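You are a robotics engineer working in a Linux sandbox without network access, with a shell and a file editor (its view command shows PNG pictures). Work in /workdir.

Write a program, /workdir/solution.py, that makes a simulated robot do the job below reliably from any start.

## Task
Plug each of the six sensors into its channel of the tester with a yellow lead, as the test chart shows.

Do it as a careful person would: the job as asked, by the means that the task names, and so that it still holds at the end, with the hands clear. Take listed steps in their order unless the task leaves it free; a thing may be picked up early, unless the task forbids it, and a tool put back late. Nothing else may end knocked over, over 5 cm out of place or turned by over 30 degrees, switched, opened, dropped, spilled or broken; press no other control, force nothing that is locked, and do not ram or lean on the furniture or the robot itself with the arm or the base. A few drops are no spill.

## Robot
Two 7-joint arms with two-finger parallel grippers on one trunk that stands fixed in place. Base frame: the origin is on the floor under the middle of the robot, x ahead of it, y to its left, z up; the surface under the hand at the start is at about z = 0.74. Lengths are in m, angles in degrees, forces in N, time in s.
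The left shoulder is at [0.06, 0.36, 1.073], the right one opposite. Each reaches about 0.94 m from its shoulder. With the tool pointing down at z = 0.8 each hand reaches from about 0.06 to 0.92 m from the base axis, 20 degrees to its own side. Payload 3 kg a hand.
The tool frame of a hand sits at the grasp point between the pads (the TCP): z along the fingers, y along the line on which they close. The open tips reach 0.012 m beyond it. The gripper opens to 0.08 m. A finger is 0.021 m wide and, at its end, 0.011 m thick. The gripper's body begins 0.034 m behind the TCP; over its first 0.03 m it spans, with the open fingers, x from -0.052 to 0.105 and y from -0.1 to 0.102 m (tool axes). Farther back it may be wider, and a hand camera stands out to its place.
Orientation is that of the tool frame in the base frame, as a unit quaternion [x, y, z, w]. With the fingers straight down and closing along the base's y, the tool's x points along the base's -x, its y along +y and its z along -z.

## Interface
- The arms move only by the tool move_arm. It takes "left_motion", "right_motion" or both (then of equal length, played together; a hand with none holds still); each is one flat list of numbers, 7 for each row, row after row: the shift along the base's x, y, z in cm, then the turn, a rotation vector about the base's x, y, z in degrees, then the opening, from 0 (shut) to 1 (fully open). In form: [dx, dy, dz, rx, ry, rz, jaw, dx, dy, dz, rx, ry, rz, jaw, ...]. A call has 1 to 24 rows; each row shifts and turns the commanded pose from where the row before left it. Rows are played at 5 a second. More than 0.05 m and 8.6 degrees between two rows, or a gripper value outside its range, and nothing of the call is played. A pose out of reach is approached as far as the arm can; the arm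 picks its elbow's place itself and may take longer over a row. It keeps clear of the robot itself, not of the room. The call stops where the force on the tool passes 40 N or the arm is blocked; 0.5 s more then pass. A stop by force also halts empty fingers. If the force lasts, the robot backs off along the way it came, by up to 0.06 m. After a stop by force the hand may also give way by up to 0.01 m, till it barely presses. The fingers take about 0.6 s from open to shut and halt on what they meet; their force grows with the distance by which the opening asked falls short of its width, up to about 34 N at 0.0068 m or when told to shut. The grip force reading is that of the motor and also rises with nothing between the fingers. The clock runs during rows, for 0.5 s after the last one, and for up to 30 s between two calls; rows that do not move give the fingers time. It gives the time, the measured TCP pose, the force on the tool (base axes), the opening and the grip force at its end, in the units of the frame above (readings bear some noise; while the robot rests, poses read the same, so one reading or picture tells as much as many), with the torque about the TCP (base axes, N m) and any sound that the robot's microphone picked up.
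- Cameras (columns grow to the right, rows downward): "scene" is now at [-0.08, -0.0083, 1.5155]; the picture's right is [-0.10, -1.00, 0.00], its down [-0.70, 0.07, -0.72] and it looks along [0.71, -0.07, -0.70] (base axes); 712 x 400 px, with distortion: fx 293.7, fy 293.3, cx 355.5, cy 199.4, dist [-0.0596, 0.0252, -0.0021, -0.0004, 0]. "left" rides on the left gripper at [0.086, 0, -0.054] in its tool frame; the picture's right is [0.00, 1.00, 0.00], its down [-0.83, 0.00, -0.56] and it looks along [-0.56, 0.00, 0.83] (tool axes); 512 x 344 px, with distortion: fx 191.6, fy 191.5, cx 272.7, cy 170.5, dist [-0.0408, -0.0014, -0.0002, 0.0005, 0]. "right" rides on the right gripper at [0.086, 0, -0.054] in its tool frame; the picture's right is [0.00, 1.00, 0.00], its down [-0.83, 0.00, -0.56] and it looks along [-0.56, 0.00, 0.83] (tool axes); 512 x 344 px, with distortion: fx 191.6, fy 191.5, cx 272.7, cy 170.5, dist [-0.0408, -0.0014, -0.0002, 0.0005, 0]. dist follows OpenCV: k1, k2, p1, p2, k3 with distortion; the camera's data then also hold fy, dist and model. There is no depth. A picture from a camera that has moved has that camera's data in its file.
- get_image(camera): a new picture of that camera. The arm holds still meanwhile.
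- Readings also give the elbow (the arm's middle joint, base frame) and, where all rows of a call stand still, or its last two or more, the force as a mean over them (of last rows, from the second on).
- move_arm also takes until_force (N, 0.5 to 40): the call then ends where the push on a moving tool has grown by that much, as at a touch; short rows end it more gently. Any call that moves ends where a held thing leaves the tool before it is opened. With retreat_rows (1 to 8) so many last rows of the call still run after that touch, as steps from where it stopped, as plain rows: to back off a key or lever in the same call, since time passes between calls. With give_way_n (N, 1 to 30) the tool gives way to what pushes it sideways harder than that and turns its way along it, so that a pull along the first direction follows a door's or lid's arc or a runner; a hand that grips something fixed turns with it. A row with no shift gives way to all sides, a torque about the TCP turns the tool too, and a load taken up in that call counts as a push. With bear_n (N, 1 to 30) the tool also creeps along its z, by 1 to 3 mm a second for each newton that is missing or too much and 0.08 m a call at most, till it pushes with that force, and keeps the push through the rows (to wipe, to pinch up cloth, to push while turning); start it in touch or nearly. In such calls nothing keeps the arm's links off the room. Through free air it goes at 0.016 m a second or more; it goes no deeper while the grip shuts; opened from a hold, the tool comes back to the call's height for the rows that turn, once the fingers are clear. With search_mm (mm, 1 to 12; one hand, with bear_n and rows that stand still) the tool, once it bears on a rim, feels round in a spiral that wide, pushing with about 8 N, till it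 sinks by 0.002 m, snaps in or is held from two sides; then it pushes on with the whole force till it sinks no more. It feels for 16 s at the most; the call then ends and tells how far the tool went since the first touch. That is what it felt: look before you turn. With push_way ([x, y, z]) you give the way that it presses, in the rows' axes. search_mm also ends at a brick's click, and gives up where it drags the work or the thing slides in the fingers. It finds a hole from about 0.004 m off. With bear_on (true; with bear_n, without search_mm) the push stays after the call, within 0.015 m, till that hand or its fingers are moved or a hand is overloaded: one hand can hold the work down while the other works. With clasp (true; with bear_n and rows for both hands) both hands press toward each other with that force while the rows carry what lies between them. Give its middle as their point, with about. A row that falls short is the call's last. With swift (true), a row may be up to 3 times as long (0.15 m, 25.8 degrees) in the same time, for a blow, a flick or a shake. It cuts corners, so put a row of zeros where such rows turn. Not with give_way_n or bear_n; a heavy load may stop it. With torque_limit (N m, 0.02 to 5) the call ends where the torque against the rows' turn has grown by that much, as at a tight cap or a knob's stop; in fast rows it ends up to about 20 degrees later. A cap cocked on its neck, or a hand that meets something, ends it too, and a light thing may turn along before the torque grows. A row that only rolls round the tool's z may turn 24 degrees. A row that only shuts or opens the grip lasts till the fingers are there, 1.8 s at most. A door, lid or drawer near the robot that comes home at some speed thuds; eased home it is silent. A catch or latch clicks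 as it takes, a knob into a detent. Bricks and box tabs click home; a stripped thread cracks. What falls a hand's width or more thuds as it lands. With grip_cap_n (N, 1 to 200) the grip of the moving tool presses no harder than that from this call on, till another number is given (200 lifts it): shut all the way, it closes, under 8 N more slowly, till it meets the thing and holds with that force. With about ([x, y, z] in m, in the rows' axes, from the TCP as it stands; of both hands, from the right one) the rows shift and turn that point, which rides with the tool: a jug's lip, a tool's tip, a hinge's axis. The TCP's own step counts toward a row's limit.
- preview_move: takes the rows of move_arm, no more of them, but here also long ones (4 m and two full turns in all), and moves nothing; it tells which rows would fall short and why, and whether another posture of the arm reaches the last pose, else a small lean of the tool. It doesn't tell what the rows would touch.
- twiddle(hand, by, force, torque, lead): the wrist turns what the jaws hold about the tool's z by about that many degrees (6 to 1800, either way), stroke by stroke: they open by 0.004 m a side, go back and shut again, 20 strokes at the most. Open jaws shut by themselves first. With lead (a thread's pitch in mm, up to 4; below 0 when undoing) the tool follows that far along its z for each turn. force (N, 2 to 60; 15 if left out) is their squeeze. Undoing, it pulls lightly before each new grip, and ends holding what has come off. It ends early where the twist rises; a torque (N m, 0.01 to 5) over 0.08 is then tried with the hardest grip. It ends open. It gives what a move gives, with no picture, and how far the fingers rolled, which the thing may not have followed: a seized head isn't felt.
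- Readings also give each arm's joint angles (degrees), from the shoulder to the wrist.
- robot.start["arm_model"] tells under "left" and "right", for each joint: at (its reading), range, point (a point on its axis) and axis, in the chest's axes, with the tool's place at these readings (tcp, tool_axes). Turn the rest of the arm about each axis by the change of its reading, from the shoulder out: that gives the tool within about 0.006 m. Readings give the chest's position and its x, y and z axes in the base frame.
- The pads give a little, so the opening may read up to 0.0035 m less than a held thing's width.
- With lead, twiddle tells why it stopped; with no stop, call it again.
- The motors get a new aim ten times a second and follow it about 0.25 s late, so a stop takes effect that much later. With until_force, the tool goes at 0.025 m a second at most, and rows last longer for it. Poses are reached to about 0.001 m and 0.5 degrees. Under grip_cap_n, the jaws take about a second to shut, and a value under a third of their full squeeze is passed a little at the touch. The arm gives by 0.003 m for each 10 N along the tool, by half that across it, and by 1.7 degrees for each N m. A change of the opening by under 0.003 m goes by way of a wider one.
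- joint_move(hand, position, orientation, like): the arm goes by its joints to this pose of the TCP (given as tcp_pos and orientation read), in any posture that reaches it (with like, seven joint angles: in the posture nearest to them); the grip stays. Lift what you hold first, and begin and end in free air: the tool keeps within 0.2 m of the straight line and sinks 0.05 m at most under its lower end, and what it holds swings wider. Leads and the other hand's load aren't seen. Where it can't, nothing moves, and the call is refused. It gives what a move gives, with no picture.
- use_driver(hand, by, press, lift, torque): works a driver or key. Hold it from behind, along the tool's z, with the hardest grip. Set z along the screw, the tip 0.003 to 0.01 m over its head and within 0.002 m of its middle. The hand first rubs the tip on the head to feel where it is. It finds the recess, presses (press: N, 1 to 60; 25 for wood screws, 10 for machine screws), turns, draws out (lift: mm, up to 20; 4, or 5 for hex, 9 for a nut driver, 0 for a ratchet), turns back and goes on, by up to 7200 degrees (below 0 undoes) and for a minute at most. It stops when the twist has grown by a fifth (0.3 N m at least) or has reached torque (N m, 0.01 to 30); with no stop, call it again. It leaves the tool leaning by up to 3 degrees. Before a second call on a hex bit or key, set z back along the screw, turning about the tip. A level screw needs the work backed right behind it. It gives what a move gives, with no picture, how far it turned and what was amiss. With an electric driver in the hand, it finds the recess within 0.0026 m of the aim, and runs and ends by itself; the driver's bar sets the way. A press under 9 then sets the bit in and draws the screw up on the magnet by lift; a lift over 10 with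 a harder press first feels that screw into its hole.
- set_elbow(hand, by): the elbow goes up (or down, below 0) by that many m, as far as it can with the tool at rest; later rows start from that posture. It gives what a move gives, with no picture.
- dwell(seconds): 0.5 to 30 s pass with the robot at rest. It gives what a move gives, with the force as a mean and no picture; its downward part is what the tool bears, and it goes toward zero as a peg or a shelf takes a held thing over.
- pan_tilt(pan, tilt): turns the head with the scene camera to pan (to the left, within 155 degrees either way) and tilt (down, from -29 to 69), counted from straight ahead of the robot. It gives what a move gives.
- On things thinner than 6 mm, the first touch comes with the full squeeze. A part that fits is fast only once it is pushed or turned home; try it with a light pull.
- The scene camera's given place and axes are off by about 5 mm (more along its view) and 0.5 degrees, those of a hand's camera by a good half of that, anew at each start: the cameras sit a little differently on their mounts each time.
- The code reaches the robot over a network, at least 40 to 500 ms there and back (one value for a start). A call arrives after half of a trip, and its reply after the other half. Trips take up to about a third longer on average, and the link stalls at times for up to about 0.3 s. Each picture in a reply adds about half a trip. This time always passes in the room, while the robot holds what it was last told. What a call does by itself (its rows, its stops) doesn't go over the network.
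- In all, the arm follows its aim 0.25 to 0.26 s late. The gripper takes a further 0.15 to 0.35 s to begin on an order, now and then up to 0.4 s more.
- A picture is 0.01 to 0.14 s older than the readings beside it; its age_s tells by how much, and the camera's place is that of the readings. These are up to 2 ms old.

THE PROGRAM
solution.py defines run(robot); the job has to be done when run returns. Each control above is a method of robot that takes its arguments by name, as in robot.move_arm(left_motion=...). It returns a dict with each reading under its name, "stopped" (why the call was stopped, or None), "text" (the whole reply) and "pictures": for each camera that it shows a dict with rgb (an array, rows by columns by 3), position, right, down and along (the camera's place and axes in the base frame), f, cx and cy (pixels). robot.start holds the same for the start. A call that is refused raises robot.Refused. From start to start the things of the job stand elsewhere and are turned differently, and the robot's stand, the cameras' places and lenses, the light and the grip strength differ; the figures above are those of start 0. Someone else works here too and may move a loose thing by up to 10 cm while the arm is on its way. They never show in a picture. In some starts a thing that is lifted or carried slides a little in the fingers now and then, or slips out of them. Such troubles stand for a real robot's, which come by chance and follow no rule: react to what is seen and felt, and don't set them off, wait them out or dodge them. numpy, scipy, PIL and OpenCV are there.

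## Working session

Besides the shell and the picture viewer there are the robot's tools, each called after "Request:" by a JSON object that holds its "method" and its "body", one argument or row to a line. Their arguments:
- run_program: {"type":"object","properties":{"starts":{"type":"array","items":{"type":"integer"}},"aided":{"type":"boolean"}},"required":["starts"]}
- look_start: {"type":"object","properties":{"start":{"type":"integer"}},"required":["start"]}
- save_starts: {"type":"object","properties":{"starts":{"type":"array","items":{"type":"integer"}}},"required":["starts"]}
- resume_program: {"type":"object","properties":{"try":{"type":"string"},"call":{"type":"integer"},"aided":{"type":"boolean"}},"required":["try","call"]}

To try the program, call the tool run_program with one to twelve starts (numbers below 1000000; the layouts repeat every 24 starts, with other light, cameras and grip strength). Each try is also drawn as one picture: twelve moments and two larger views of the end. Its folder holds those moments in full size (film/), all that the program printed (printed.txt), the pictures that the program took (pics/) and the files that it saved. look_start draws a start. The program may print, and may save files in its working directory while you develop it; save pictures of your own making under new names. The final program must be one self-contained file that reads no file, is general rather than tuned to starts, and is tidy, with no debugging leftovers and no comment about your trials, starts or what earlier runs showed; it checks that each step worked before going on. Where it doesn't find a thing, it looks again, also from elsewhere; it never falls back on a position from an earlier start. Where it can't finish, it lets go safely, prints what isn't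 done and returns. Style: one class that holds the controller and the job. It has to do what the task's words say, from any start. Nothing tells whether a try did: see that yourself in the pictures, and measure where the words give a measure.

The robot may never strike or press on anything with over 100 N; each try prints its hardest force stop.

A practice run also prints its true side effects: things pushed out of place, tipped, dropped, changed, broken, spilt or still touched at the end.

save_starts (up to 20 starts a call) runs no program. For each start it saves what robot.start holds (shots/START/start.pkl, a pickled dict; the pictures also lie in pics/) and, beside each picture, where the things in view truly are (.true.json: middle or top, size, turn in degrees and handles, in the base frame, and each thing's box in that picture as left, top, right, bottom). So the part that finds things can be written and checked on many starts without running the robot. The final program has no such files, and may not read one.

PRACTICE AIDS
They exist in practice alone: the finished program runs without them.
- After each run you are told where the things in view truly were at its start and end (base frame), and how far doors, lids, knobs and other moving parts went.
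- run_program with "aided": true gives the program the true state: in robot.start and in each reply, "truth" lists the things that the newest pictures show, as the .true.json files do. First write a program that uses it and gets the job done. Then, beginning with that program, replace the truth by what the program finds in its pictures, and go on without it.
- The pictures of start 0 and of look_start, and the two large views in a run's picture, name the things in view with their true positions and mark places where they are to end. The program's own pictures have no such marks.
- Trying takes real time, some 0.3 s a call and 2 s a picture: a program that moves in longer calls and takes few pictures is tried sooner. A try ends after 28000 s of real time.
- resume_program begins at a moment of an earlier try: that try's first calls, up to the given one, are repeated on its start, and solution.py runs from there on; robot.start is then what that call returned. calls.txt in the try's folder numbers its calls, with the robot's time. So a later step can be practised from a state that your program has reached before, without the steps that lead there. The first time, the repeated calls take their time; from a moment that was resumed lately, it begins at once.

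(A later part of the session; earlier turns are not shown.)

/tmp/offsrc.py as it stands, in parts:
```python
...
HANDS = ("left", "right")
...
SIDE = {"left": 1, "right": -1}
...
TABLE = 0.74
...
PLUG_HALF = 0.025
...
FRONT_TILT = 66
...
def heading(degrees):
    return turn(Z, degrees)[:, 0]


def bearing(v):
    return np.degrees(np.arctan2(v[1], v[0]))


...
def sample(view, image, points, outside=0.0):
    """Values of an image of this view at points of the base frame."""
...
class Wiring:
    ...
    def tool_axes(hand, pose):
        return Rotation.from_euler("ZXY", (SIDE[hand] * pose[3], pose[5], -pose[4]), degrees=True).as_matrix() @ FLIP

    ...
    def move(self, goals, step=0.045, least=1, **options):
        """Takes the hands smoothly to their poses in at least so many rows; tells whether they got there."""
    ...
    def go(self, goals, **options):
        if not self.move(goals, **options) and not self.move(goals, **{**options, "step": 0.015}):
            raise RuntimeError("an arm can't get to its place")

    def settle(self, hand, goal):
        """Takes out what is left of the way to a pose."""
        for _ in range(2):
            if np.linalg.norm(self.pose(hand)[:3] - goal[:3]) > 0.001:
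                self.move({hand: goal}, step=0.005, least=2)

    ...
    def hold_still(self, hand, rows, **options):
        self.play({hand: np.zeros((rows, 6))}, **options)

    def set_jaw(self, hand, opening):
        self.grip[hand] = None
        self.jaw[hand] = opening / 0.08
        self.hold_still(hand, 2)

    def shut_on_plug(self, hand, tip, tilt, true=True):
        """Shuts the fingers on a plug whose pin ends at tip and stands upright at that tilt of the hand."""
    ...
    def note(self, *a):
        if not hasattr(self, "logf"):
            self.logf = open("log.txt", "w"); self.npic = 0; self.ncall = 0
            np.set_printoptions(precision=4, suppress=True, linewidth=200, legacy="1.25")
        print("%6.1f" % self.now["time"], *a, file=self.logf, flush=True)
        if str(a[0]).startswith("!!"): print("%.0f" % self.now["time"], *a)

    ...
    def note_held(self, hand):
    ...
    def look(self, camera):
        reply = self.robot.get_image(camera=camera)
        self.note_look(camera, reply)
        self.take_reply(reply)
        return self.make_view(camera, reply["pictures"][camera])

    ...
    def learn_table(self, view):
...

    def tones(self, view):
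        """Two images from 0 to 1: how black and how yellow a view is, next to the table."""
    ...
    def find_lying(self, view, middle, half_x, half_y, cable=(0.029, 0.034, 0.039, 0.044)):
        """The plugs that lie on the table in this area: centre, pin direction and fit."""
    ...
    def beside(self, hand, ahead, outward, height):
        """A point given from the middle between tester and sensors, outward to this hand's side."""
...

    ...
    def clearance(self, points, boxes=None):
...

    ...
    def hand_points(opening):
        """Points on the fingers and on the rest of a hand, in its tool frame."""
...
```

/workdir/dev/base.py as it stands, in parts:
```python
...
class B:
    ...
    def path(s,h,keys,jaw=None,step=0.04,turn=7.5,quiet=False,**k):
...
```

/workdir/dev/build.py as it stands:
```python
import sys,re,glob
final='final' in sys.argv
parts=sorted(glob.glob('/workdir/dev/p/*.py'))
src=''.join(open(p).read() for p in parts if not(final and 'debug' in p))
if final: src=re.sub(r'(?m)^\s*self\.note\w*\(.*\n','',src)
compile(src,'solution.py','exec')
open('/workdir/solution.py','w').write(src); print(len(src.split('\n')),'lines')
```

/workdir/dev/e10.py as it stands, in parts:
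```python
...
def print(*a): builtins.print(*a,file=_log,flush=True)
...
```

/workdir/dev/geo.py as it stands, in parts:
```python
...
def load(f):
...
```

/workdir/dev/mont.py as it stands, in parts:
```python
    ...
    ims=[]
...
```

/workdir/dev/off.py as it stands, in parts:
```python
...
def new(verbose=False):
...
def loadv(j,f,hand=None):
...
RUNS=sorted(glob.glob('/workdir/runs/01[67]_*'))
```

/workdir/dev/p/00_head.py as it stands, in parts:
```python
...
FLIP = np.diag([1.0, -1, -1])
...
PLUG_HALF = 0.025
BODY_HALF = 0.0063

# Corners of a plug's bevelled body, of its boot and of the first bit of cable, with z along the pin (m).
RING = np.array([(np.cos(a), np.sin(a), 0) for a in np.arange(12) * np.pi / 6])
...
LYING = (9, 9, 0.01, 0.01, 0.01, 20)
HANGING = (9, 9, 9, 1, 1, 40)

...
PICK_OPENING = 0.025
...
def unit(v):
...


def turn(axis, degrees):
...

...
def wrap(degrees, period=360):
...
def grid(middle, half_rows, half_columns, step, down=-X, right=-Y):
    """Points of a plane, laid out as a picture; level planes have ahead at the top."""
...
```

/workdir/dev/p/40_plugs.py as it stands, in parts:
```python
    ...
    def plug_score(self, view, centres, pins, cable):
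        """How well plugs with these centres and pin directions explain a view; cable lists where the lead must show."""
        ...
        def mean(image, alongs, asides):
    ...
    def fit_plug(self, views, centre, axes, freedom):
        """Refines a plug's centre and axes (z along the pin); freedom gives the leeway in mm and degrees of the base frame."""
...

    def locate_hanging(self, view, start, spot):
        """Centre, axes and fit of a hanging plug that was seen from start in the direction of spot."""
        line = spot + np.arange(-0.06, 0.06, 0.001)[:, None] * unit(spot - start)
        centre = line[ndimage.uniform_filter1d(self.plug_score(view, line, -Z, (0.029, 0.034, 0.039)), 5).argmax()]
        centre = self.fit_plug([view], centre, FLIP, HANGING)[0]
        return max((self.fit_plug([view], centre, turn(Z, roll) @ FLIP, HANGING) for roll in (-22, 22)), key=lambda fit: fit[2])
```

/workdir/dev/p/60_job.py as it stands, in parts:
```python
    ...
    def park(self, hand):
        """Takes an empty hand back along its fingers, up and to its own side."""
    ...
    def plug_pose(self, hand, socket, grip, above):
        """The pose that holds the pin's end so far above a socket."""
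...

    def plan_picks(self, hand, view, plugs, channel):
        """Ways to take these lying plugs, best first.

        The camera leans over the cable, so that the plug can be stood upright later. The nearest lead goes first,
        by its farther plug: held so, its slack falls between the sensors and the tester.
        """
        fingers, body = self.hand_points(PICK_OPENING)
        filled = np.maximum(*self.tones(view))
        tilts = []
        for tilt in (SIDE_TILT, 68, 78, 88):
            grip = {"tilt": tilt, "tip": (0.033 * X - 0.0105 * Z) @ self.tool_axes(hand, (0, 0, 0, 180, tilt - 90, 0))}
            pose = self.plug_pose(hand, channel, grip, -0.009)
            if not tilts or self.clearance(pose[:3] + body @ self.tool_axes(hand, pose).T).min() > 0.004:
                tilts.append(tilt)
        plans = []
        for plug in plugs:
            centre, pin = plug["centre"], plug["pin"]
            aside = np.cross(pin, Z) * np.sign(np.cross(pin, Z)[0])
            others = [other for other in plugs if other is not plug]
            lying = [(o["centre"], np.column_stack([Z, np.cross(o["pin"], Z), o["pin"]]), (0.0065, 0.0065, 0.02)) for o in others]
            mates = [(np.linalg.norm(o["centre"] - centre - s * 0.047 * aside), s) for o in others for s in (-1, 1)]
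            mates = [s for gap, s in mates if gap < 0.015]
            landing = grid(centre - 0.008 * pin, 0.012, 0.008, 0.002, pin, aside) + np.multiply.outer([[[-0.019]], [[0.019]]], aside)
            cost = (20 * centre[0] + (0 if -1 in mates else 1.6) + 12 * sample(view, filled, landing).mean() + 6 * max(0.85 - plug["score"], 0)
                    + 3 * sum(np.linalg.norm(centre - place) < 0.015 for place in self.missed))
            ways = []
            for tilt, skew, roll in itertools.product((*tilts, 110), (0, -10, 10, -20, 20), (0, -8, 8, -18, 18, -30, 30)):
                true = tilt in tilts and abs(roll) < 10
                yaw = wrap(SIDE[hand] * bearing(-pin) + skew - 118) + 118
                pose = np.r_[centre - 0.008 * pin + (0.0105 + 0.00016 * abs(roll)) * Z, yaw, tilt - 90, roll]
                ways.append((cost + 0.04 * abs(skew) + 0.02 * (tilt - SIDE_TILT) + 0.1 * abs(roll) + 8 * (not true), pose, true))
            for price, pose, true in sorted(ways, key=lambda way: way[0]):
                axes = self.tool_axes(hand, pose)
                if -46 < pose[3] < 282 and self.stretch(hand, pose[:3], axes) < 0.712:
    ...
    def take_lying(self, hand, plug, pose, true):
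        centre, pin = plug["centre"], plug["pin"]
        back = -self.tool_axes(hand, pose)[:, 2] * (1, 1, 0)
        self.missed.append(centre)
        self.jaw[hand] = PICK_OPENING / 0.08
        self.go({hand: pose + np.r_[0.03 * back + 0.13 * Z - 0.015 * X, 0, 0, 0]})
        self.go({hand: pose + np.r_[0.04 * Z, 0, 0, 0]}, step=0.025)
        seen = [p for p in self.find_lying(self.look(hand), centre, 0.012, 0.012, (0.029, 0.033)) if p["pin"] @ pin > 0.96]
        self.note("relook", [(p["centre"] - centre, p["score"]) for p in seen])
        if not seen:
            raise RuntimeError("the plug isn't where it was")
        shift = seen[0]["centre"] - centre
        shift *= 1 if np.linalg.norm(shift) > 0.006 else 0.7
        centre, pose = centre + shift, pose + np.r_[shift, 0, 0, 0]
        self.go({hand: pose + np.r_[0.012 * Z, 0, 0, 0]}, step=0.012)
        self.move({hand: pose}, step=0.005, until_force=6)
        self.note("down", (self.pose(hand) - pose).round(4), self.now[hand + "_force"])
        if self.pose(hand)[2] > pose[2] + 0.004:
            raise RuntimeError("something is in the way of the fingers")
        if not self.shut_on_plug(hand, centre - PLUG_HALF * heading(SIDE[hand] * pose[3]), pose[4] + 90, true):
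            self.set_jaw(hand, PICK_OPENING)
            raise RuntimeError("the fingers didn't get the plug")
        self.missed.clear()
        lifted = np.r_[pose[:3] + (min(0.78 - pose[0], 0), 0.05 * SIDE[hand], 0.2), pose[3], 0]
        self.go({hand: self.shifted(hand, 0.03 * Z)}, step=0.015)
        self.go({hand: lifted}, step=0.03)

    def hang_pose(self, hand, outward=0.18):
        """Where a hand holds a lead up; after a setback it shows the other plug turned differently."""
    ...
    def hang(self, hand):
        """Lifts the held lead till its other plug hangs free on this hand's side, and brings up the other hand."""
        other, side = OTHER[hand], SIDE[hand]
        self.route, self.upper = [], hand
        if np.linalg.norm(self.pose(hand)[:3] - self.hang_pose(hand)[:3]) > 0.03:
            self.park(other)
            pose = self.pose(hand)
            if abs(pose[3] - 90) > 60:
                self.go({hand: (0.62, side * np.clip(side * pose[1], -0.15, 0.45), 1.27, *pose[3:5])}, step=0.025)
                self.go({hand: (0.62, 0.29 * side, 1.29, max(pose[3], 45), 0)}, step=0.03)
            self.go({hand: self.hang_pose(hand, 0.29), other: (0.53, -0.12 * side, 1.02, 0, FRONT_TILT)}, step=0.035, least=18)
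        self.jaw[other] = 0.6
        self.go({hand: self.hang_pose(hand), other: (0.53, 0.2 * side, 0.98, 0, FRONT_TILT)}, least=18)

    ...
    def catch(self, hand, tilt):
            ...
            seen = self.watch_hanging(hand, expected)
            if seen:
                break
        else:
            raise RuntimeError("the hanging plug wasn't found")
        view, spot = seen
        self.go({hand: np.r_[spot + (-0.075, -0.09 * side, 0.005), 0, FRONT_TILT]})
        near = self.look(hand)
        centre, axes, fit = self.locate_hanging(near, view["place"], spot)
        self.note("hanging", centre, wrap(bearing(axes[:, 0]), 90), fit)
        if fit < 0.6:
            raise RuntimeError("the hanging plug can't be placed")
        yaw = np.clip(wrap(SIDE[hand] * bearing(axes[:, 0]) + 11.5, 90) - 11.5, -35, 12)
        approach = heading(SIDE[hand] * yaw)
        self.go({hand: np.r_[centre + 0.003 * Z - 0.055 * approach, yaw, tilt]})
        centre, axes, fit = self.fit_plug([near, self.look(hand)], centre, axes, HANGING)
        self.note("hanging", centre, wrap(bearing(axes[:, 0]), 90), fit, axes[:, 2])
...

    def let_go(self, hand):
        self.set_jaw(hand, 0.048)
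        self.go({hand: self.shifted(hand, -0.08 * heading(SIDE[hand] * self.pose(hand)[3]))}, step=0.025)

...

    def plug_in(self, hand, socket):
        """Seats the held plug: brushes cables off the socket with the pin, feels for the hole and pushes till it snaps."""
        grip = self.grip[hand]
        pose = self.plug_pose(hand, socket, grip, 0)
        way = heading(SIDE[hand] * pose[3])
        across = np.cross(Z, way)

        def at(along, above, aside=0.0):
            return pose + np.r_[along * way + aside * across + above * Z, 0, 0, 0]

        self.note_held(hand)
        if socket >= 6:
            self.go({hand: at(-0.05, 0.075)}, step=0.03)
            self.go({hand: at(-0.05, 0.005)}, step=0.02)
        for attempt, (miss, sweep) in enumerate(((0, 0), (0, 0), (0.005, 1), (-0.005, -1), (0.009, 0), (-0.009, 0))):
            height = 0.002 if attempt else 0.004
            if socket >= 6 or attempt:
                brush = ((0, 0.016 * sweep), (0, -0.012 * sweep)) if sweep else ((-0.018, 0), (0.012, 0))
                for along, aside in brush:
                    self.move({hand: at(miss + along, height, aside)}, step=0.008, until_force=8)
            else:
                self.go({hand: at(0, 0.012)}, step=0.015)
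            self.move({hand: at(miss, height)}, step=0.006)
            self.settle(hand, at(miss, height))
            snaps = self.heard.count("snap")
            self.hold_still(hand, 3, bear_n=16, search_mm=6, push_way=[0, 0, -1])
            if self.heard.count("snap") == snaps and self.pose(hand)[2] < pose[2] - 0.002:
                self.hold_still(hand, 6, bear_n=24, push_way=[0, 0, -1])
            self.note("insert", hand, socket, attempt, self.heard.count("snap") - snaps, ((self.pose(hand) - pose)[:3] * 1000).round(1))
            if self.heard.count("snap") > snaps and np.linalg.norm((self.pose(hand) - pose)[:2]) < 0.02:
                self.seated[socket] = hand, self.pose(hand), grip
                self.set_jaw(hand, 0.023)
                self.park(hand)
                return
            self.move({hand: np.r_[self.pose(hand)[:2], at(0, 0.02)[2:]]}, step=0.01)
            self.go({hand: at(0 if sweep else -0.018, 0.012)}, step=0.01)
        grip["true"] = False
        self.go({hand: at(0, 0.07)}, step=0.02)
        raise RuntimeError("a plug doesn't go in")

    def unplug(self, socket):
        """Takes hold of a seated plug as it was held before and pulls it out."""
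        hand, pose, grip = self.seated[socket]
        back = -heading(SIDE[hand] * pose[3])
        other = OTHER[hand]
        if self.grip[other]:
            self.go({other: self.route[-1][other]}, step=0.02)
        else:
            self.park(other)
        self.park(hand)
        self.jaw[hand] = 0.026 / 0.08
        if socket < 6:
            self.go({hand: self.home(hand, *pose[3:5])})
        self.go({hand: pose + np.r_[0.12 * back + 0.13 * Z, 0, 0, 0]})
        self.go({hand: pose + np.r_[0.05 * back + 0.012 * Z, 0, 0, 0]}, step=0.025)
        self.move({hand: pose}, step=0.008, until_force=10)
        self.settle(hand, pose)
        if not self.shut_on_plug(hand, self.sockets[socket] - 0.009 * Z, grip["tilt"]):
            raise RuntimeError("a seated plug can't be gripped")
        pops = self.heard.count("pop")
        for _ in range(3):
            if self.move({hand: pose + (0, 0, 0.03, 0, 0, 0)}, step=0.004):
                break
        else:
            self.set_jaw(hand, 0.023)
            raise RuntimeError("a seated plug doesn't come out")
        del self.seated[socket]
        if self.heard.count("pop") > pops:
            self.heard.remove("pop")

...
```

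View /workdir/v/a.png

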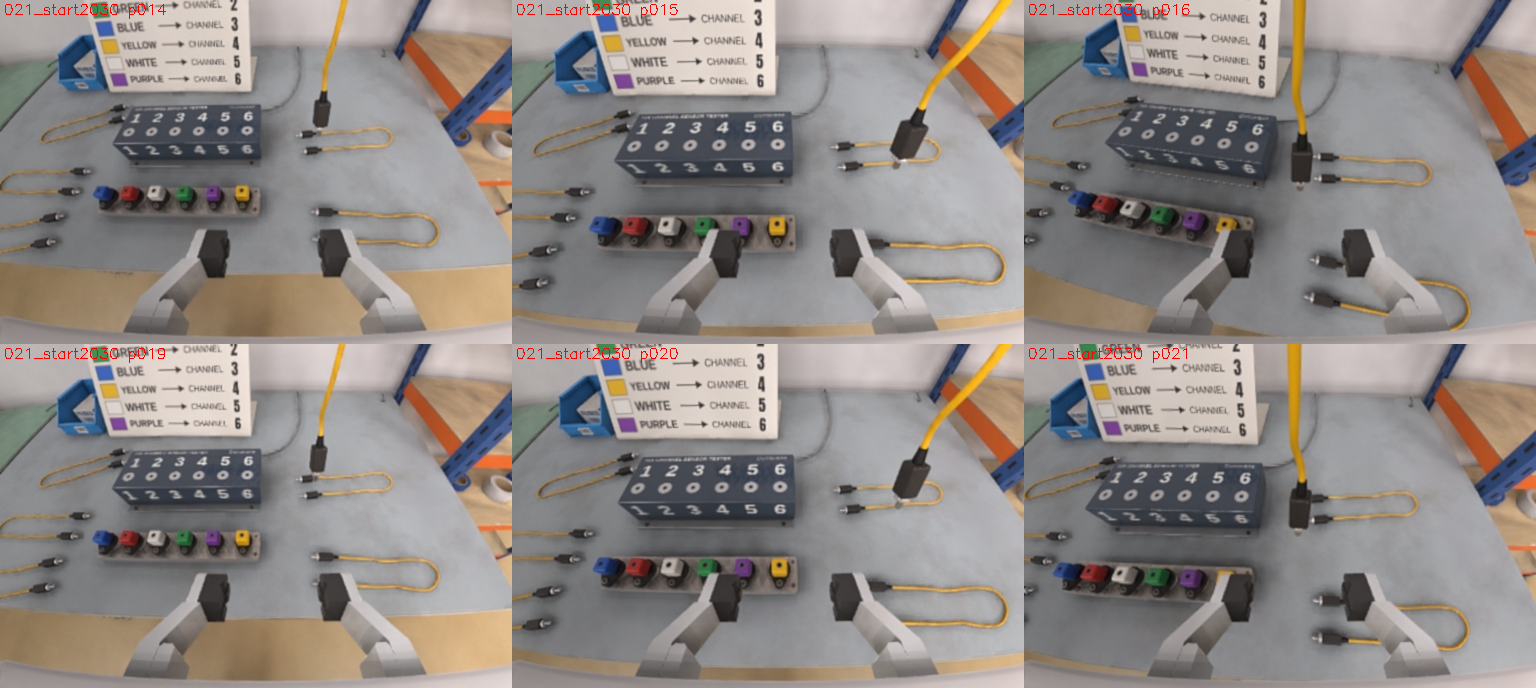

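```bash
cd /workdir/dev; cat t14.py; echo ----; cat kin.py; echo ----; cat t7.py
```

```text
from t12 import *
side=1
for tilt,ot in ((59,66),(66,59),(88,66),(110,66),(110,59)):
    j.grip={'left':{'tilt':tilt},'right':{'tilt':ot}}
    A=[j.hang_pose('left'),(0.64,0.26,1.22,45,30),(0.6,0.16,1.14,0,min(tilt,75)),(0.6,-0.06,1.0,0,min(tilt,75)),(0.63,-0.24,0.96,0,min(tilt,75))]
    B=[(0.65,0.25,0.94,0,ot),(0.6,0.08,1.0,0,ot),(0.6,-0.12,1.14,0,ot),(0.64,-0.24,1.23,45,30),j.hang_pose('right')]
    print(tilt,[round(seg('left',a,b),3) for a,b in zip(A,A[1:])],[round(seg('right',a,b),3) for a,b in zip(B,B[1:])])
    A=[j.hang_pose('left'),(0.66,0.26,1.27,235,0),(0.66,0.29,1.25,270,tilt),(0.74,0.27,1.22,270,tilt)]
    print('  carry',[round(seg('left',a,b),3) for a,b in zip(A,A[1:])])
    for m in (-40,30,90,150,200,280):
        l=(0.8,0.27,0.96,m,tilt-79)
        A=[l]+([(0.68,0.27,1.24,m,tilt-79),(0.63,0.29,1.28,m,tilt-79)] if abs(m-90)>60 else [])+[j.hang_pose('left',0.29)]
        print('  lift',m,[round(seg('left',a,b),3) for a,b in zip(A,A[1:])],end='')
    print()
----
class Arm:
    def __init__(s,model,chest):
        s.at=np.array(model['at'],float); s.lo,s.hi=np.array(model['range'],float).T
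        s.pt=np.array(model['point'],float)+chest; s.ax=np.array([unit(a) for a in model['axis']])
        s.tcp=np.array(model['tcp'],float)+chest; s.R0=np.array(model['tool_axes'],float).T
        s.K=np.array([[[0,-a[2],a[1]],[a[2],0,-a[0]],[-a[1],a[0],0]] for a in s.ax]); s.K2=s.K@s.K
    def fk(s,q):
        d=np.radians(q-s.at); E=np.eye(3)+np.sin(d)[:,None,None]*s.K+(1-np.cos(d))[:,None,None]*s.K2
        R=np.eye(3); t=np.zeros(3); P=np.empty((7,3)); A=np.empty((7,3))
        for i in range(7):
            P[i]=R@s.pt[i]+t; A[i]=R@s.ax[i]; R=R@E[i]; t=P[i]-R@s.pt[i]
        return R@s.tcp+t,R@s.R0,P,A
    def ik(s,p,R,q,iters=60,centre=0.0):
        q=np.array(q,float)
        for k in range(iters):
            T,Q,P,A=s.fk(q)
            e=np.r_[p-T,0.3*cv2.Rodrigues(R@Q.T)[0].ravel()]
            if np.linalg.norm(e)<3e-4 and (not centre or k>iters*0.7): return q,True
            J=np.vstack([np.cross(A,T-P).T,0.3*A.T])
            Ji=J.T@np.linalg.inv(J@J.T+1e-4*np.eye(6)); dq=np.degrees(Ji@e)
            if centre and k<iters*0.7:
                g=np.exp(-(q-s.lo)/15)-np.exp(-(s.hi-q)/15)
                n=np.linalg.svd(J)[2][-1]; dq+=n*np.clip(centre*n@g,-4,4)
            dq*=min(1,20/np.abs(dq).max())
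            q=np.clip(q+dq,s.lo+2,s.hi-2)
        return q,False
    def margin(s,q): return min((q-s.lo).min(),(s.hi-q).min())
----
from off import *
C=pickle.load(open('/tmp/cal.pkl','rb')); L=pickle.load(open('/tmp/lay.pkl','rb'))
for d in RUNS:
    j=new(); j.seat,j.sockets=C[d]; j.board=L[d][0]
    for h in 'lr': j.learn_table(loadv(j,f'{d}/far{h}.pkl'))
    for hand in HANDS:
        v=loadv(j,f'{d}/top{hand[0]}.pkl'); t=time.time()
        P=j.find_lying(v,j.beside(hand,0.03,0.27,TABLE),0.27,0.32); n=len(P); t1=time.time()-t; out=[]
        for ch in ((2,1,0) if hand=='left' else (3,4,5)):
            pl=j.plan_picks(hand,v,P,ch)
            if not pl: out.append('NONE'); break
            c,p,q,tr=pl[0]; k=sorted([x['centre'][0] for x in L[d][1][hand]]); idx=int(np.argmin(np.abs(np.array(k)-p['centre'][0])))
            out.append('#%d skew %d tilt %d roll %d %s'%(idx,wrap(q[3]-SIDE[hand]*bearing(-p['pin'])).round(),q[4],q[5],'' if tr else 'RAW'))
            side=np.cross(p['pin'],Z); m=min([o for o in P if o is not p],key=lambda o:min(np.linalg.norm(o['centre']-p['centre']-s*0.047*side)+0.01*(s*side[0]>0)*(idx%2) for s in(1,-1)),default=None)
            P=[o for o in P if o is not p and o is not m]
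        print(d[-4:],hand[0],n,' | '.join(out),round(t1,1),round(time.time()-t,1))
```

```bash
cd /workdir/dev; cat > t19.py <<'E'
from off import *
C=pickle.load(open('/tmp/cal.pkl','rb')); L=pickle.load(open('/tmp/lay.pkl','rb'))
def trace(self, view, centre, pin):
    place, way = centre - PLUG_HALF * pin - 0.004 * Z, bearing(-pin)
    swerves = np.arange(-36, 37, 6); path=[place]
    for _ in range(40):
        steps = np.array([heading(way + a) for a in swerves])
        seen = sample(view, self.tones(view)[1], place + np.multiply.outer((0.005, 0.009, 0.013), steps)).sum(0)
        way += swerves[np.argmax(seen - 0.006 * np.abs(swerves))]
        place = place + 0.006 * heading(way); path.append(place)
    return way-bearing(-pin), np.array(path)
ims=[]
for d in RUNS:
    j=new(); j.seat,j.sockets=C[d]; j.board=L[d][0]
    for h in 'lr': j.learn_table(loadv(j,f'{d}/far{h}.pkl'))
    for hand in HANDS:
        v=loadv(j,f'{d}/top{hand[0]}.pkl')
        P=sorted(j.find_lying(v,j.beside(hand,0.03,0.27,TABLE),0.27,0.32),key=lambda p:p['centre'][0])
        print(d[-4:],hand[0],' '.join('%.3f/%d:%d'%(p['centre'][0],SIDE[hand]*bearing(-p['pin']),SIDE[hand]*trace(j,v,p['centre'],p['pin'])[0]) for p in P))
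E
ls /tmp/cal.pkl /tmp/lay.pkl && timeout 580 python3 t19.py
```

```text
/tmp/cal.pkl
/tmp/lay.pkl
1008 l 0.580/73:-42 0.627/75:180 0.706/103:156 0.748/109:41 0.814/90:0 0.862/90:36
1008 r 0.574/113:-186 0.618/111:173 0.724/95:-180 0.772/95:180 0.830/107:-180 0.875/106:174
1009 l 0.670/90:-168 0.675/80:-6 0.717/88:-6 0.722/80:0 0.800/81:-18 0.847/80:0
1009 r 0.579/119:-186 0.622/117:174 0.667/96:-180 0.715/97:174 0.816/95:-18 0.864/94:18
1010 l 0.569/103:-180 0.614/101:174 0.695/71:-138 0.741/70:12 0.811/115:138 0.856/117:180
1010 r 0.596/79:-6 0.641/77:6 0.700/84:-162 0.748/86:191 0.817/106:-30 0.861/110:17
1011 l 0.620/80:-162 0.666/76:12 0.702/92:173 0.748/95:48 0.828/88:0 0.875/87:18
1011 r 0.674/104:-180 0.722/104:174 0.726/78:6 0.782/73:6 0.823/105:-180 0.869/105:180
1012 l 0.596/96:-72 0.643/95:53 0.703/91:0 0.751/91:0 0.862/113:-174 0.906/112:180
1012 r 0.585/87:-186 0.631/85:180 0.697/75:-180 0.743/75:180 0.817/66:-180 0.860/66:180
1013 l 0.602/92:-180 0.649/90:174 0.691/83:-138 0.739/84:-132 0.818/115:-168 0.860/119:144
1013 r 0.603/99:-54 0.651/99:174 0.704/60:-180 0.746/59:180 0.848/80:-180 0.895/80:174
1014 l 0.588/96:-6 0.635/95:0 0.683/66:-150 0.724/59:11 0.766/88:-6 0.812/84:66
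1014 r 0.611/121:-84 0.653/121:0 0.700/109:-186 0.746/107:173 0.845/107:-36 0.890/106:23
1015 l 0.616/99:-12 0.663/96:18 0.683/122:-30 0.724/123:-12 0.769/91:-30 0.816/90:60
1015 r 0.618/89:36 0.631/62:971 0.665/87:-6 0.701/87:-180 0.749/87:180 0.797/63:-180 0.839/62:180
1016 l 0.586/112:-66 0.630/112:17 0.709/65:-180 0.751/64:174 0.834/87:0 0.882/87:18
1016 r 0.578/92:-186 0.626/91:174 0.684/63:-150 0.721/69:-24 0.835/97:144 0.881/99:53
1017 l 0.584/66:-180 0.627/66:174 0.723/93:-174 0.770/93:180 0.867/82:-48 0.914/81:60
1017 r 0.600/63:-144 0.641/63:180 0.703/88:-168 0.749/94:150 0.822/97:-48 0.869/96:0
1018 l 0.590/96:-180 0.638/96:174 0.709/114:-54 0.752/114:12 0.824/121:-174 0.865/120:180
1018 r 0.590/96:-186 0.638/95:174 0.696/90:-30 0.742/94:12 0.783/114:-6 0.827/112:180
1019 l 0.594/104:-72 0.640/103:48 0.705/97:0 0.752/99:0 0.804/108:0 0.850/111:162
1019 r 0.595/85:-186 0.642/84:174 0.687/119:12 0.729/119:150 0.813/112:-78 0.857/111:180
1020 l 0.581/57:-174 0.621/60:30 0.699/85:12 0.744/88:6 0.805/107:24 0.851/108:180
1020 r 0.576/69:-174 0.620/68:174 0.712/100:-180 0.760/101:174 0.795/93:-180 0.843/93:174
1021 l 0.588/100:-174 0.635/100:179 0.704/116:-48 0.747/115:30 0.796/110:-174 0.842/110:180
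1021 r 0.599/110:-180 0.645/111:174 0.721/84:-180 0.769/84:174 0.837/73:-180 0.882/71:180
1022 l 0.575/103:-30 0.621/103:29 0.676/90:6 0.724/90:18 0.879/110:-174 0.924/110:180
1022 r 0.587/95:-12 0.622/85:-198 0.632/62:1056 0.635/96:6 0.670/87:168 0.772/84:-24 0.819/83:6
1023 l 0.602/91:-174 0.650/90:180 0.690/80:-24 0.737/83:-60 0.796/87:18 0.842/99:0
1023 r 0.608/94:-180 0.632/59:1056 0.656/95:174 0.715/86:-30 0.762/85:36 0.825/72:-180 0.870/71:180
1024 l 0.614/99:-174 0.661/99:174 0.719/85:-174 0.767/84:180 0.804/77:0 0.850/77:12
1024 r 0.620/86:-186 0.668/86:180 0.711/87:-180 0.758/87:174 0.839/73:-42 0.884/73:24
1025 l 0.621/84:-24 0.669/84:0 0.716/74:0 0.761/74:42 0.817/78:-174 0.863/78:174
1025 r 0.606/93:-24 0.654/93:24 0.711/75:-42 0.757/77:54 0.804/107:12 0.850/106:174
1026 l 0.611/105:-180 0.657/104:174 0.710/98:-174 0.757/98:174 0.772/97:0 0.819/98:0
1026 r 0.583/85:-138 0.629/89:-174 0.631/59:1062 0.673/105:-180 0.718/104:173 0.811/104:-180 0.857/104:180
1027 l 0.591/85:0 0.639/86:54 0.703/84:-12 0.751/85:36 0.817/100:-60 0.865/100:36
1027 r 0.611/103:-180 0.658/103:173 0.713/103:-186 0.759/102:174 0.834/83:-180 0.882/82:72
1028 l 0.595/73:-6 0.640/73:54 0.720/95:-174 0.768/95:174 0.838/96:6 0.885/96:12
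1028 r 0.572/101:-186 0.618/99:174 0.711/79:-6 0.757/80:12 0.808/95:-6 0.855/97:156
1029 l 0.591/77:-180 0.636/77:174 0.720/76:-162 0.765/75:174 0.870/108:114 0.916/108:144
1029 r 0.586/127:-186 0.625/125:174 0.685/71:-144 0.731/71:174 0.771/121:-198 0.826/119:156
1030 l 0.581/120:-180 0.623/120:174 0.679/115:-180 0.722/114:174 0.790/117:-174 0.833/117:180
1030 r 0.603/96:-174 0.631/60:1014 0.650/98:180 0.708/129:-102 0.755/119:0 0.814/83:-186 0.860/83:180
1031 l 0.632/107:-12 0.675/100:36 0.676/111:0 0.722/102:180 0.799/70:0 0.843/68:54
1031 r 0.606/62:-174 0.646/66:174 0.718/88:150 0.766/92:-6 0.801/83:0 0.848/83:0
```

```bash
cd /workdir/dev; python3 - <<'E'
import re
def sub(f,a,b):
    s=open(f).read(); assert s.count(a)==1,(f,a,s.count(a)); open(f,'w').write(s.replace(a,b))
sub('p/00_head.py','HANGING = (9, 9, 9, 1, 1, 40)','HANGING = (9, 9, 9, 4, 4, 40)')
sub('p/00_head.py','BODY_HALF = 0.0063\n','BODY_HALF = 0.0063\nLEAD_WIDTH = 0.0475\n')
s=open('p/40_plugs.py').read()
i=s.index('    def locate_hanging')
s=s[:i]+'''    def locate_hanging(self, views, spot):
        """Centre, axes and fit of a hanging plug that the first view shows in the direction of spot."""
        line = spot + np.arange(-0.06, 0.06, 0.001)[:, None] * unit(spot - views[0]["place"])
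        pins = unit([(a, b, -1) for a in np.linspace(-0.6, 0.6, 11) for b in np.linspace(-0.6, 0.6, 11)])
        score = sum(self.plug_score(view, line[:, None], pins, (0.028, 0.032, 0.036)) for view in views) - 0.3 * pins[:, 2]
        place, pin = np.unravel_index(ndimage.uniform_filter1d(score, 5, axis=0).argmax(), score.shape)
        return self.fit_hanging(views, line[place], Rotation.align_vectors(pins[[pin]], [-Z])[0].as_matrix() @ FLIP)

    def fit_hanging(self, views, centre, axes):
        centre, axes, _ = self.fit_plug(views, centre, axes, HANGING)
        return max((self.fit_plug(views, centre, axes @ turn(Z, roll), HANGING) for roll in (-20, 20)), key=lambda fit: fit[2])

    @staticmethod
    def far_plugs(hand, plugs):
        """Which of these lying plugs have the other end of their lead beside them, toward the robot."""
        def gap(pair):
            far, near = (plugs[k] for k in pair)
            beside = far["centre"] + LEAD_WIDTH * SIDE[hand] * np.cross(far["pin"], Z)
            return np.linalg.norm(near["centre"] - beside) + 0.03 * np.linalg.norm(near["pin"] - far["pin"])

        pairs = []
        for pair in sorted(itertools.permutations(range(len(plugs)), 2), key=gap):
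            if gap(pair) < 0.035 and not any(set(pair) & set(other) for other in pairs):
                pairs.append(pair)
        return [far for far, _ in pairs]

'''
open('p/40_plugs.py','w').write(s)

f='p/60_job.py'
sub(f,'''        plans = []
        for plug in plugs:
            centre, pin = plug["centre"], plug["pin"]
            aside = np.cross(pin, Z) * np.sign(np.cross(pin, Z)[0])
            others = [other for other in plugs if other is not plug]
            lying = [(o["centre"], np.column_stack([Z, np.cross(o["pin"], Z), o["pin"]]), (0.0065, 0.0065, 0.02)) for o in others]
            mates = [(np.linalg.norm(o["centre"] - centre - s * 0.047 * aside), s) for o in others for s in (-1, 1)]
            mates = [s for gap, s in mates if gap < 0.015]
            landing = grid(centre - 0.008 * pin, 0.012, 0.008, 0.002, pin, aside) + np.multiply.outer([[[-0.019]], [[0.019]]], aside)
            cost = (20 * centre[0] + (0 if -1 in mates else 1.6) + 12 * sample(view, filled, landing).mean() + 6 * max(0.85 - plug["score"], 0)
                    + 3 * sum(np.linalg.norm(centre - place) < 0.015 for place in self.missed))
''','''        plans, far = [], self.far_plugs(hand, plugs)
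        for index, plug in enumerate(plugs):
            centre, pin = plug["centre"], plug["pin"]
            aside = np.cross(pin, Z)
            lying = [(other["centre"], np.column_stack([Z, np.cross(other["pin"], Z), other["pin"]]), (0.0065, 0.0065, 0.02))
                     for other in plugs if other is not plug]
            landing = [grid(centre - 0.008 * pin + gap * aside, 0.012, 0.008, 0.002, pin, aside) for gap in (-0.019, 0.019)]
            cost = 20 * centre[0] + 6 * (index not in far) + 12 * sample(view, filled, landing).mean()
            cost += 6 * max(0.85 - plug["score"], 0) + 3 * self.misses(plug)
''')
sub(f,'''    def plan_picks(self''','''    def misses(self, plug):
        return sum(np.linalg.norm(plug["centre"] - place) < 0.015 for place in self.missed)

    def plan_picks(self''')
sub(f,'''        centre, pin = plug["centre"], plug["pin"]
        back = -self.tool_axes(hand, pose)[:, 2] * (1, 1, 0)
        self.missed.append(centre)
''','''        """Grips a lying plug and lifts it. After a miss the fingers come down before or behind it and slide into place."""
        centre, pin = plug["centre"], plug["pin"]
        axes = self.tool_axes(hand, pose)
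        back = -axes[:, 2] * (1, 1, 0)
        points = pose[:3] + np.vstack(self.hand_points(PICK_OPENING)) @ axes.T
        slides = np.outer(((0,), (0.045, -0.04), (-0.04, 0.045))[self.misses(plug) % 3], pin)
        slide = next((slide for slide in slides if self.clearance(points + slide).min() > 0.004), 0 * pin)
        self.missed.append(centre)
''')
sub(f,'''        self.go({hand: pose + np.r_[0.012 * Z, 0, 0, 0]}, step=0.012)
        self.move({hand: pose}, step=0.005, until_force=6)
        self.note("down", (self.pose(hand) - pose).round(4), self.now[hand + "_force"])
        if self.pose(hand)[2] > pose[2] + 0.004:
''','''        self.go({hand: pose + np.r_[slide + 0.012 * Z, 0, 0, 0]}, step=0.012)
        if self.move({hand: pose + np.r_[slide, 0, 0, 0]}, step=0.005, until_force=6) and slide.any():
            self.move({hand: pose}, step=0.005, until_force=6)
        self.note("down", slide, (self.pose(hand) - pose).round(4), self.now[hand + "_force"])
        if np.linalg.norm((self.pose(hand) - pose)[:3]) > 0.004:
''')
s=open(f).read()
i=s.index('        centre, axes, fit = self.locate_hanging'); k=s.index('    def let_go')
s=s[:i]+'''        centre, axes, fit = self.locate_hanging([view, near], spot)
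        self.note("hanging", centre, wrap(bearing(axes[:, 0]), 90), fit, axes[:, 2])
        if fit < 0.6:
            raise RuntimeError("the hanging plug can't be placed")
        yaw = np.clip(wrap(SIDE[hand] * bearing(axes[:, 0]) + 11.5, 90) - 11.5, -35, 12)
        self.go({hand: self.catch_pose(hand, centre, axes[:, 2], yaw, tilt, 0.055)[0]})
        centre, axes, fit = self.fit_hanging([near, self.look(hand)], centre, axes)
        self.note("hanging", centre, wrap(bearing(axes[:, 0]), 90), fit, axes[:, 2])
        pose, tip, upright = self.catch_pose(hand, centre, axes[:, 2], yaw, tilt, 0.005)
        if fit > 0.78 and tilt - 4 < upright < tilt + 20:
            self.go({hand: pose}, step=0.015)
            if self.shut_on_plug(hand, tip, upright):
                self.note_held(hand)
                return
        self.let_go(hand)
        raise RuntimeError("the hanging plug wasn't caught")

    @staticmethod
    def catch_pose(hand, centre, pin, yaw, tilt, short):
        """The pose so far short of a hanging plug, its pin's end once the fingers have squared it, and its upright tilt."""
        approach = heading(SIDE[hand] * yaw)
        lean = np.degrees(np.arctan2(pin @ approach, -pin[2]))
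        swing = turn(np.cross(approach, Z), lean)
        tilt = np.clip(tilt + lean, tilt, 88)
        return np.r_[centre + swing @ (0.003 * Z - short * approach), yaw, tilt, 0], centre - swing @ (PLUG_HALF * Z), tilt - lean

'''+s[k:]
open(f,'w').write(s)
E
python3 build.py; timeout 580 python3 t7.py
```

```text
1082 lines
1008 l 6 #1 skew 0 tilt -31 roll 0  | #3 skew 0 tilt -31 roll 0  | #4 skew 0 tilt -31 roll 0  2.3 2.4
1008 r 6 #1 skew 0 tilt -31 roll 0  | #3 skew 0 tilt -31 roll 0  | #5 skew 0 tilt -31 roll 0  1.8 1.9
1009 l 6 #2 skew 0 tilt -31 roll 0  | #3 skew 0 tilt -31 roll 0  | #5 skew 10 tilt -22 roll 0  2.1 2.2
1009 r 6 #1 skew 0 tilt -31 roll 0  | #3 skew 0 tilt -31 roll 0  | #5 skew 10 tilt -31 roll 0  2.3 2.4
1010 l 6 #1 skew 0 tilt -31 roll 0  | #3 skew 0 tilt -31 roll 0  | #5 skew 10 tilt -31 roll 0  2.0 2.1
1010 r 6 #1 skew 0 tilt -31 roll 0  | #3 skew 0 tilt -31 roll 0  | #5 skew 0 tilt -31 roll 0  2.4 2.5
1011 l 6 #3 skew 0 tilt -31 roll 0  | #1 skew 0 tilt -31 roll 0  | #5 skew 10 tilt -31 roll -8  2.4 2.5
1011 r 6 #1 skew 0 tilt -31 roll 0  | #3 skew 0 tilt -31 roll 0  | #5 skew 0 tilt -31 roll 0  2.4 2.5
1012 l 6 #1 skew 0 tilt -31 roll 0  | #3 skew 0 tilt -31 roll 0  | #5 skew 10 tilt -31 roll -8  2.1 2.2
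1012 r 6 #1 skew 0 tilt -31 roll 0  | #3 skew 0 tilt -31 roll 0  | #5 skew 0 tilt -2 roll 8  2.1 2.2
1013 l 6 #1 skew 0 tilt -31 roll 0  | #3 skew 0 tilt -31 roll 0  | #5 skew 0 tilt -31 roll 0  2.0 2.1
1013 r 6 #1 skew 0 tilt -31 roll 0  | #3 skew 10 tilt -31 roll 0  | #4 skew 0 tilt -31 roll 8  2.1 2.3
1014 l 6 #1 skew 0 tilt -31 roll 0  | #3 skew 0 tilt -31 roll 0  | #5 skew 0 tilt -12 roll -8  2.4 2.5
1014 r 6 #1 skew 0 tilt -31 roll 0  | #3 skew 0 tilt -31 roll 0  | #5 skew 10 tilt -31 roll 0  2.3 2.4
1015 l 6 #3 skew -10 tilt -31 roll 0  | #1 skew 0 tilt -31 roll 0  | #5 skew 0 tilt -31 roll 0  2.1 2.2
1015 r 7 #1 skew 0 tilt -31 roll 0  | #3 skew 0 tilt -31 roll 0  | #5 skew 0 tilt -12 roll 8  2.8 3.1
1016 l 6 #1 skew 0 tilt -31 roll 0  | #3 skew 0 tilt -31 roll 0  | #5 skew 20 tilt -31 roll -8  2.1 2.2
1016 r 6 #1 skew 0 tilt -31 roll 0  | #3 skew 0 tilt -31 roll 0  | #5 skew 0 tilt -31 roll 8  2.5 2.5
1017 l 6 #1 skew 0 tilt -31 roll 0  | #3 skew 0 tilt -31 roll 0  | #4 skew 10 tilt -31 roll -8  2.2 2.4
1017 r 6 #1 skew 0 tilt -31 roll 0  | #3 skew 0 tilt -31 roll 0  | #5 skew 10 tilt -31 roll 0  2.2 2.3
1018 l 6 #1 skew 0 tilt -31 roll 0  | #3 skew 0 tilt -31 roll 0  | #5 skew 0 tilt -31 roll 0  2.3 2.4
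1018 r 6 #1 skew 0 tilt -31 roll 0  | #5 skew 0 tilt -31 roll 0  | #3 skew 0 tilt -31 roll 0  2.4 2.5
1019 l 6 #1 skew 0 tilt -31 roll 0  | #3 skew 0 tilt -31 roll 0  | #5 skew 0 tilt -31 roll -8  2.4 2.6
1019 r 6 #3 skew -10 tilt -31 roll 0  | #1 skew 0 tilt -31 roll 0  | #5 skew 0 tilt -31 roll 0  2.5 2.7
1020 l 6 #1 skew 0 tilt -31 roll 0  | #3 skew 0 tilt -31 roll 0  | #5 skew 0 tilt -31 roll 0  2.2 2.3
1020 r 6 #1 skew 0 tilt -31 roll 0  | #3 skew 0 tilt -31 roll 0  | #5 skew 0 tilt -31 roll 0  2.6 2.7
1021 l 6 #1 skew 0 tilt -31 roll 0  | #3 skew 0 tilt -31 roll 0  | #5 skew 0 tilt -31 roll 0  1.8 2.0
1021 r 6 #1 skew 0 tilt -31 roll 0  | #3 skew 0 tilt -31 roll 0  | #4 skew 10 tilt -22 roll 0  2.0 2.2
1022 l 6 #1 skew 0 tilt -31 roll 0  | #3 skew 0 tilt -31 roll 0  | #4 skew 0 tilt -31 roll 0  2.4 2.5
1022 r 7 #3 skew 0 tilt -31 roll 0  | #2 skew 0 tilt -31 roll 0  | #5 skew 0 tilt -31 roll 0  2.7 2.9
1023 l 6 #1 skew 0 tilt -31 roll 0  | #3 skew 0 tilt -31 roll 0  | #5 skew 0 tilt -31 roll 0  2.5 2.6
1023 r 7 #1 skew 0 tilt -31 roll 0  | #3 skew 0 tilt -31 roll 0  | #5 skew 20 tilt -22 roll 8  2.6 2.9
1024 l 6 #1 skew 0 tilt -31 roll 0  | #3 skew 0 tilt -31 roll 0  | #4 skew 0 tilt -31 roll -8  2.2 2.5
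1024 r 6 #1 skew 0 tilt -31 roll 0  | #3 skew 0 tilt -31 roll 0  | #4 skew 10 tilt -22 roll 0  2.3 2.4
1025 l 6 #1 skew 0 tilt -31 roll 0  | #3 skew 0 tilt -31 roll 0  | #5 skew 10 tilt -22 roll -8  2.7 2.8
1025 r 6 #1 skew 0 tilt -31 roll 0  | #3 skew 0 tilt -31 roll 0  | #5 skew 0 tilt -31 roll 0  2.6 2.7
1026 l 6 #1 skew 0 tilt -31 roll 0  | #3 skew 0 tilt -31 roll 0  | #5 skew 0 tilt -31 roll 0  2.3 2.4
1026 r 7 #1 skew 0 tilt -31 roll 0  | #3 skew 0 tilt -31 roll 0  | #5 skew 0 tilt -31 roll 0  2.9 3.2
1027 l 6 #1 skew 0 tilt -31 roll 0  | #3 skew 0 tilt -31 roll 0  | #5 skew 20 tilt -31 roll -8  1.9 2.1
1027 r 6 #1 skew 0 tilt -31 roll 0  | #3 skew 0 tilt -31 roll 0  | #5 skew 20 tilt -31 roll 8  2.0 2.1
1028 l 6 #1 skew 0 tilt -31 roll 0  | #3 skew 0 tilt -31 roll 0  | #5 skew 20 tilt -31 roll 0  1.7 1.8
1028 r 6 #1 skew 0 tilt -31 roll 0  | #3 skew 0 tilt -31 roll 0  | #5 skew 0 tilt -31 roll 0  2.1 2.1
1029 l 6 #1 skew 0 tilt -31 roll 0  | #3 skew 0 tilt -31 roll 0  | #4 skew 0 tilt -31 roll 0  2.1 2.2
1029 r 6 #2 skew 0 tilt -31 roll 0  | #4 skew 0 tilt -31 roll 0  | #6 skew 0 tilt -31 roll 0  2.0 2.1
1030 l 6 #1 skew 0 tilt -31 roll 0  | #3 skew 0 tilt -31 roll 0  | #5 skew 0 tilt -31 roll 0  2.0 2.1
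1030 r 7 #1 skew 0 tilt -31 roll 0  | #3 skew 0 tilt -31 roll 0  | #5 skew 20 tilt -31 roll 0  2.6 2.8
1031 l 6 #3 skew 0 tilt -31 roll 0  | #2 skew 0 tilt -31 roll 0  | #5 skew 0 tilt -12 roll -8  1.8 1.9
1031 r 6 #1 skew 0 tilt -31 roll 0  | #3 skew 0 tilt -31 roll 0  | #5 skew 10 tilt -31 roll 0  2.3 2.3
```

```bash
cd /workdir/dev; python3 - <<'E'
def sub(f,a,b):
    s=open(f).read(); assert s.count(a)==1,(f,a,s.count(a)); open(f,'w').write(s.replace(a,b))
f='p/60_job.py'
sub(f,'''            self.go({hand: self.hang_pose(hand, 0.29), other: (0.53, -0.12 * side, 1.02, 0, FRONT_TILT)}, step=0.035, least=18)
''','''        self.go({hand: self.hang_pose(hand, 0.29), other: (0.53, -0.12 * side, 1.02, 0, FRONT_TILT)}, step=0.035, least=18)
''')
s=open(f).read()
i=s.index('    def plug_in'); k=s.index('    def unplug')
s=s[:i]+'''    def plug_in(self, hand, socket):
        """Seats the held plug: brushes cables off the socket with the pin, feels for the hole and pushes till it snaps."""
        grip = self.grip[hand]
        way = heading(SIDE[hand] * self.plug_pose(hand, socket, grip, 0)[3])

        def at(along, above, aside=0.0):
            return self.plug_pose(hand, socket, grip, above) + np.r_[along * way + aside * np.cross(Z, way), 0, 0, 0]

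        self.note_held(hand)
        if socket >= 6:
            self.go({hand: at(-0.05, 0.075)}, step=0.03)
            self.go({hand: at(-0.05, 0.005)}, step=0.02)
        for attempt, (miss, sweep) in enumerate(((0, 0), (0, 0), (0, 1), (0.005, -1), (-0.005, 0))):
            height = 0.002 if attempt else 0.004
            if socket >= 6 or attempt:
                brush = ((0, 0.016 * sweep), (0, -0.012 * sweep)) if sweep else ((-0.018, 0), (0.012, 0))
                for along, aside in brush:
                    self.move({hand: at(miss + along, height, aside)}, step=0.008, until_force=8)
            else:
                self.go({hand: at(0, 0.012)}, step=0.015)
            self.move({hand: at(miss, height)}, step=0.006)
            self.settle(hand, at(miss, height))
            snaps = self.heard.count("snap")
            self.hold_still(hand, 3, bear_n=16, search_mm=6, push_way=[0, 0, -1])
            if self.heard.count("snap") == snaps and -0.014 < self.pose(hand)[2] - at(0, 0)[2] < -0.002:
                self.hold_still(hand, 6, bear_n=24, push_way=[0, 0, -1])
            went = (self.pose(hand) - at(0, 0))[:3]
            self.note("insert", hand, socket, attempt, self.heard.count("snap") - snaps, (went * 1000).round(1))
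            if self.heard.count("snap") > snaps and np.linalg.norm(went[:2]) < 0.02:
                self.seated[socket] = hand, self.pose(hand), grip
                self.set_jaw(hand, 0.023)
                self.park(hand)
                return
            self.move({hand: np.r_[self.pose(hand)[:2], at(0, 0.02)[2:]]}, step=0.01)
            if -0.014 < went[2] < -0.004 and 0.002 < abs(went @ way) < 0.014:
                # The pin sank in beside its aim without a snap, so the plug sits aslant in the fingers.
                grip["tip"] = grip["tip"] - (went @ way) * way @ self.tool_axes(hand, at(0, 0))
                grip["tilt"] = np.clip(grip["tilt"] + np.degrees(went @ way / 0.028), 50, 90)
            self.go({hand: at(0 if sweep else -0.018, 0.012)}, step=0.01)
        grip["true"] = False
        self.go({hand: at(0, 0.07)}, step=0.02)
        raise RuntimeError("a plug doesn't go in")

'''+s[k:]
open(f,'w').write(s)
E
python3 build.py; cat sm.py; cat > sm2.py <<'E'
import glob,re,sys
for d in sorted(glob.glob('/workdir/runs/'+sys.argv[1])):
    print('==',d[-14:],open(d+'/printed.txt').read().strip().split('\n')[-1][:100] if glob.glob(d+'/printed.txt') else '')
    for l in open(d+'/log.txt'):
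        m=re.search(r'insert \w+ \d+ (\d+) (\d+) \[(.*?)\]',l)
        if m:
            v=list(map(float,m[3].split()))
            if m[1]!='0' or m[2]!='1' or max(map(abs,v[:2]))>2.5: print('  ',l.strip()[:150])
        elif '!!' in l or 'thud' in l or 'pop' in l or re.search(r'blocked|40 N|force passed|fell short',l): print('  ',l.strip()[:220])
        elif 'HELD' in l:
            m=re.search(r'\[(.*?)\] tilt (\d+)',l); v=list(map(float,m[1].split()))
            if max(map(abs,v))<20 and (int(m[2])>5 or max(map(abs,v[:2]))>2.5): print('  ',l.strip()[:150])
        elif ' down [' in l and not re.search(r'down \[-?0\. +-?0\. +-?0\.\]',l): print('  ',l.strip()[:150])
E
```

```text
1085 lines
import sys,glob,re
for d in sorted(glob.glob('/workdir/runs/'+sys.argv[1])):
    L=open(d+'/log.txt').read().split('\n')
    ins=[l for l in L if ' insert ' in l]
    print(d[-10:],L[-2][:7],'ins',len(ins),'retries',[l.split()[2:5] for l in ins if l.split()[4]!='0'],'looks',sum(' pic ' in l for l in L),
      'odd',[l[:110] for l in L if re.search('left the tool|thud|pop|out of reach|blocked|stopped',l) and 'as much as was asked' not in l][:6])
```

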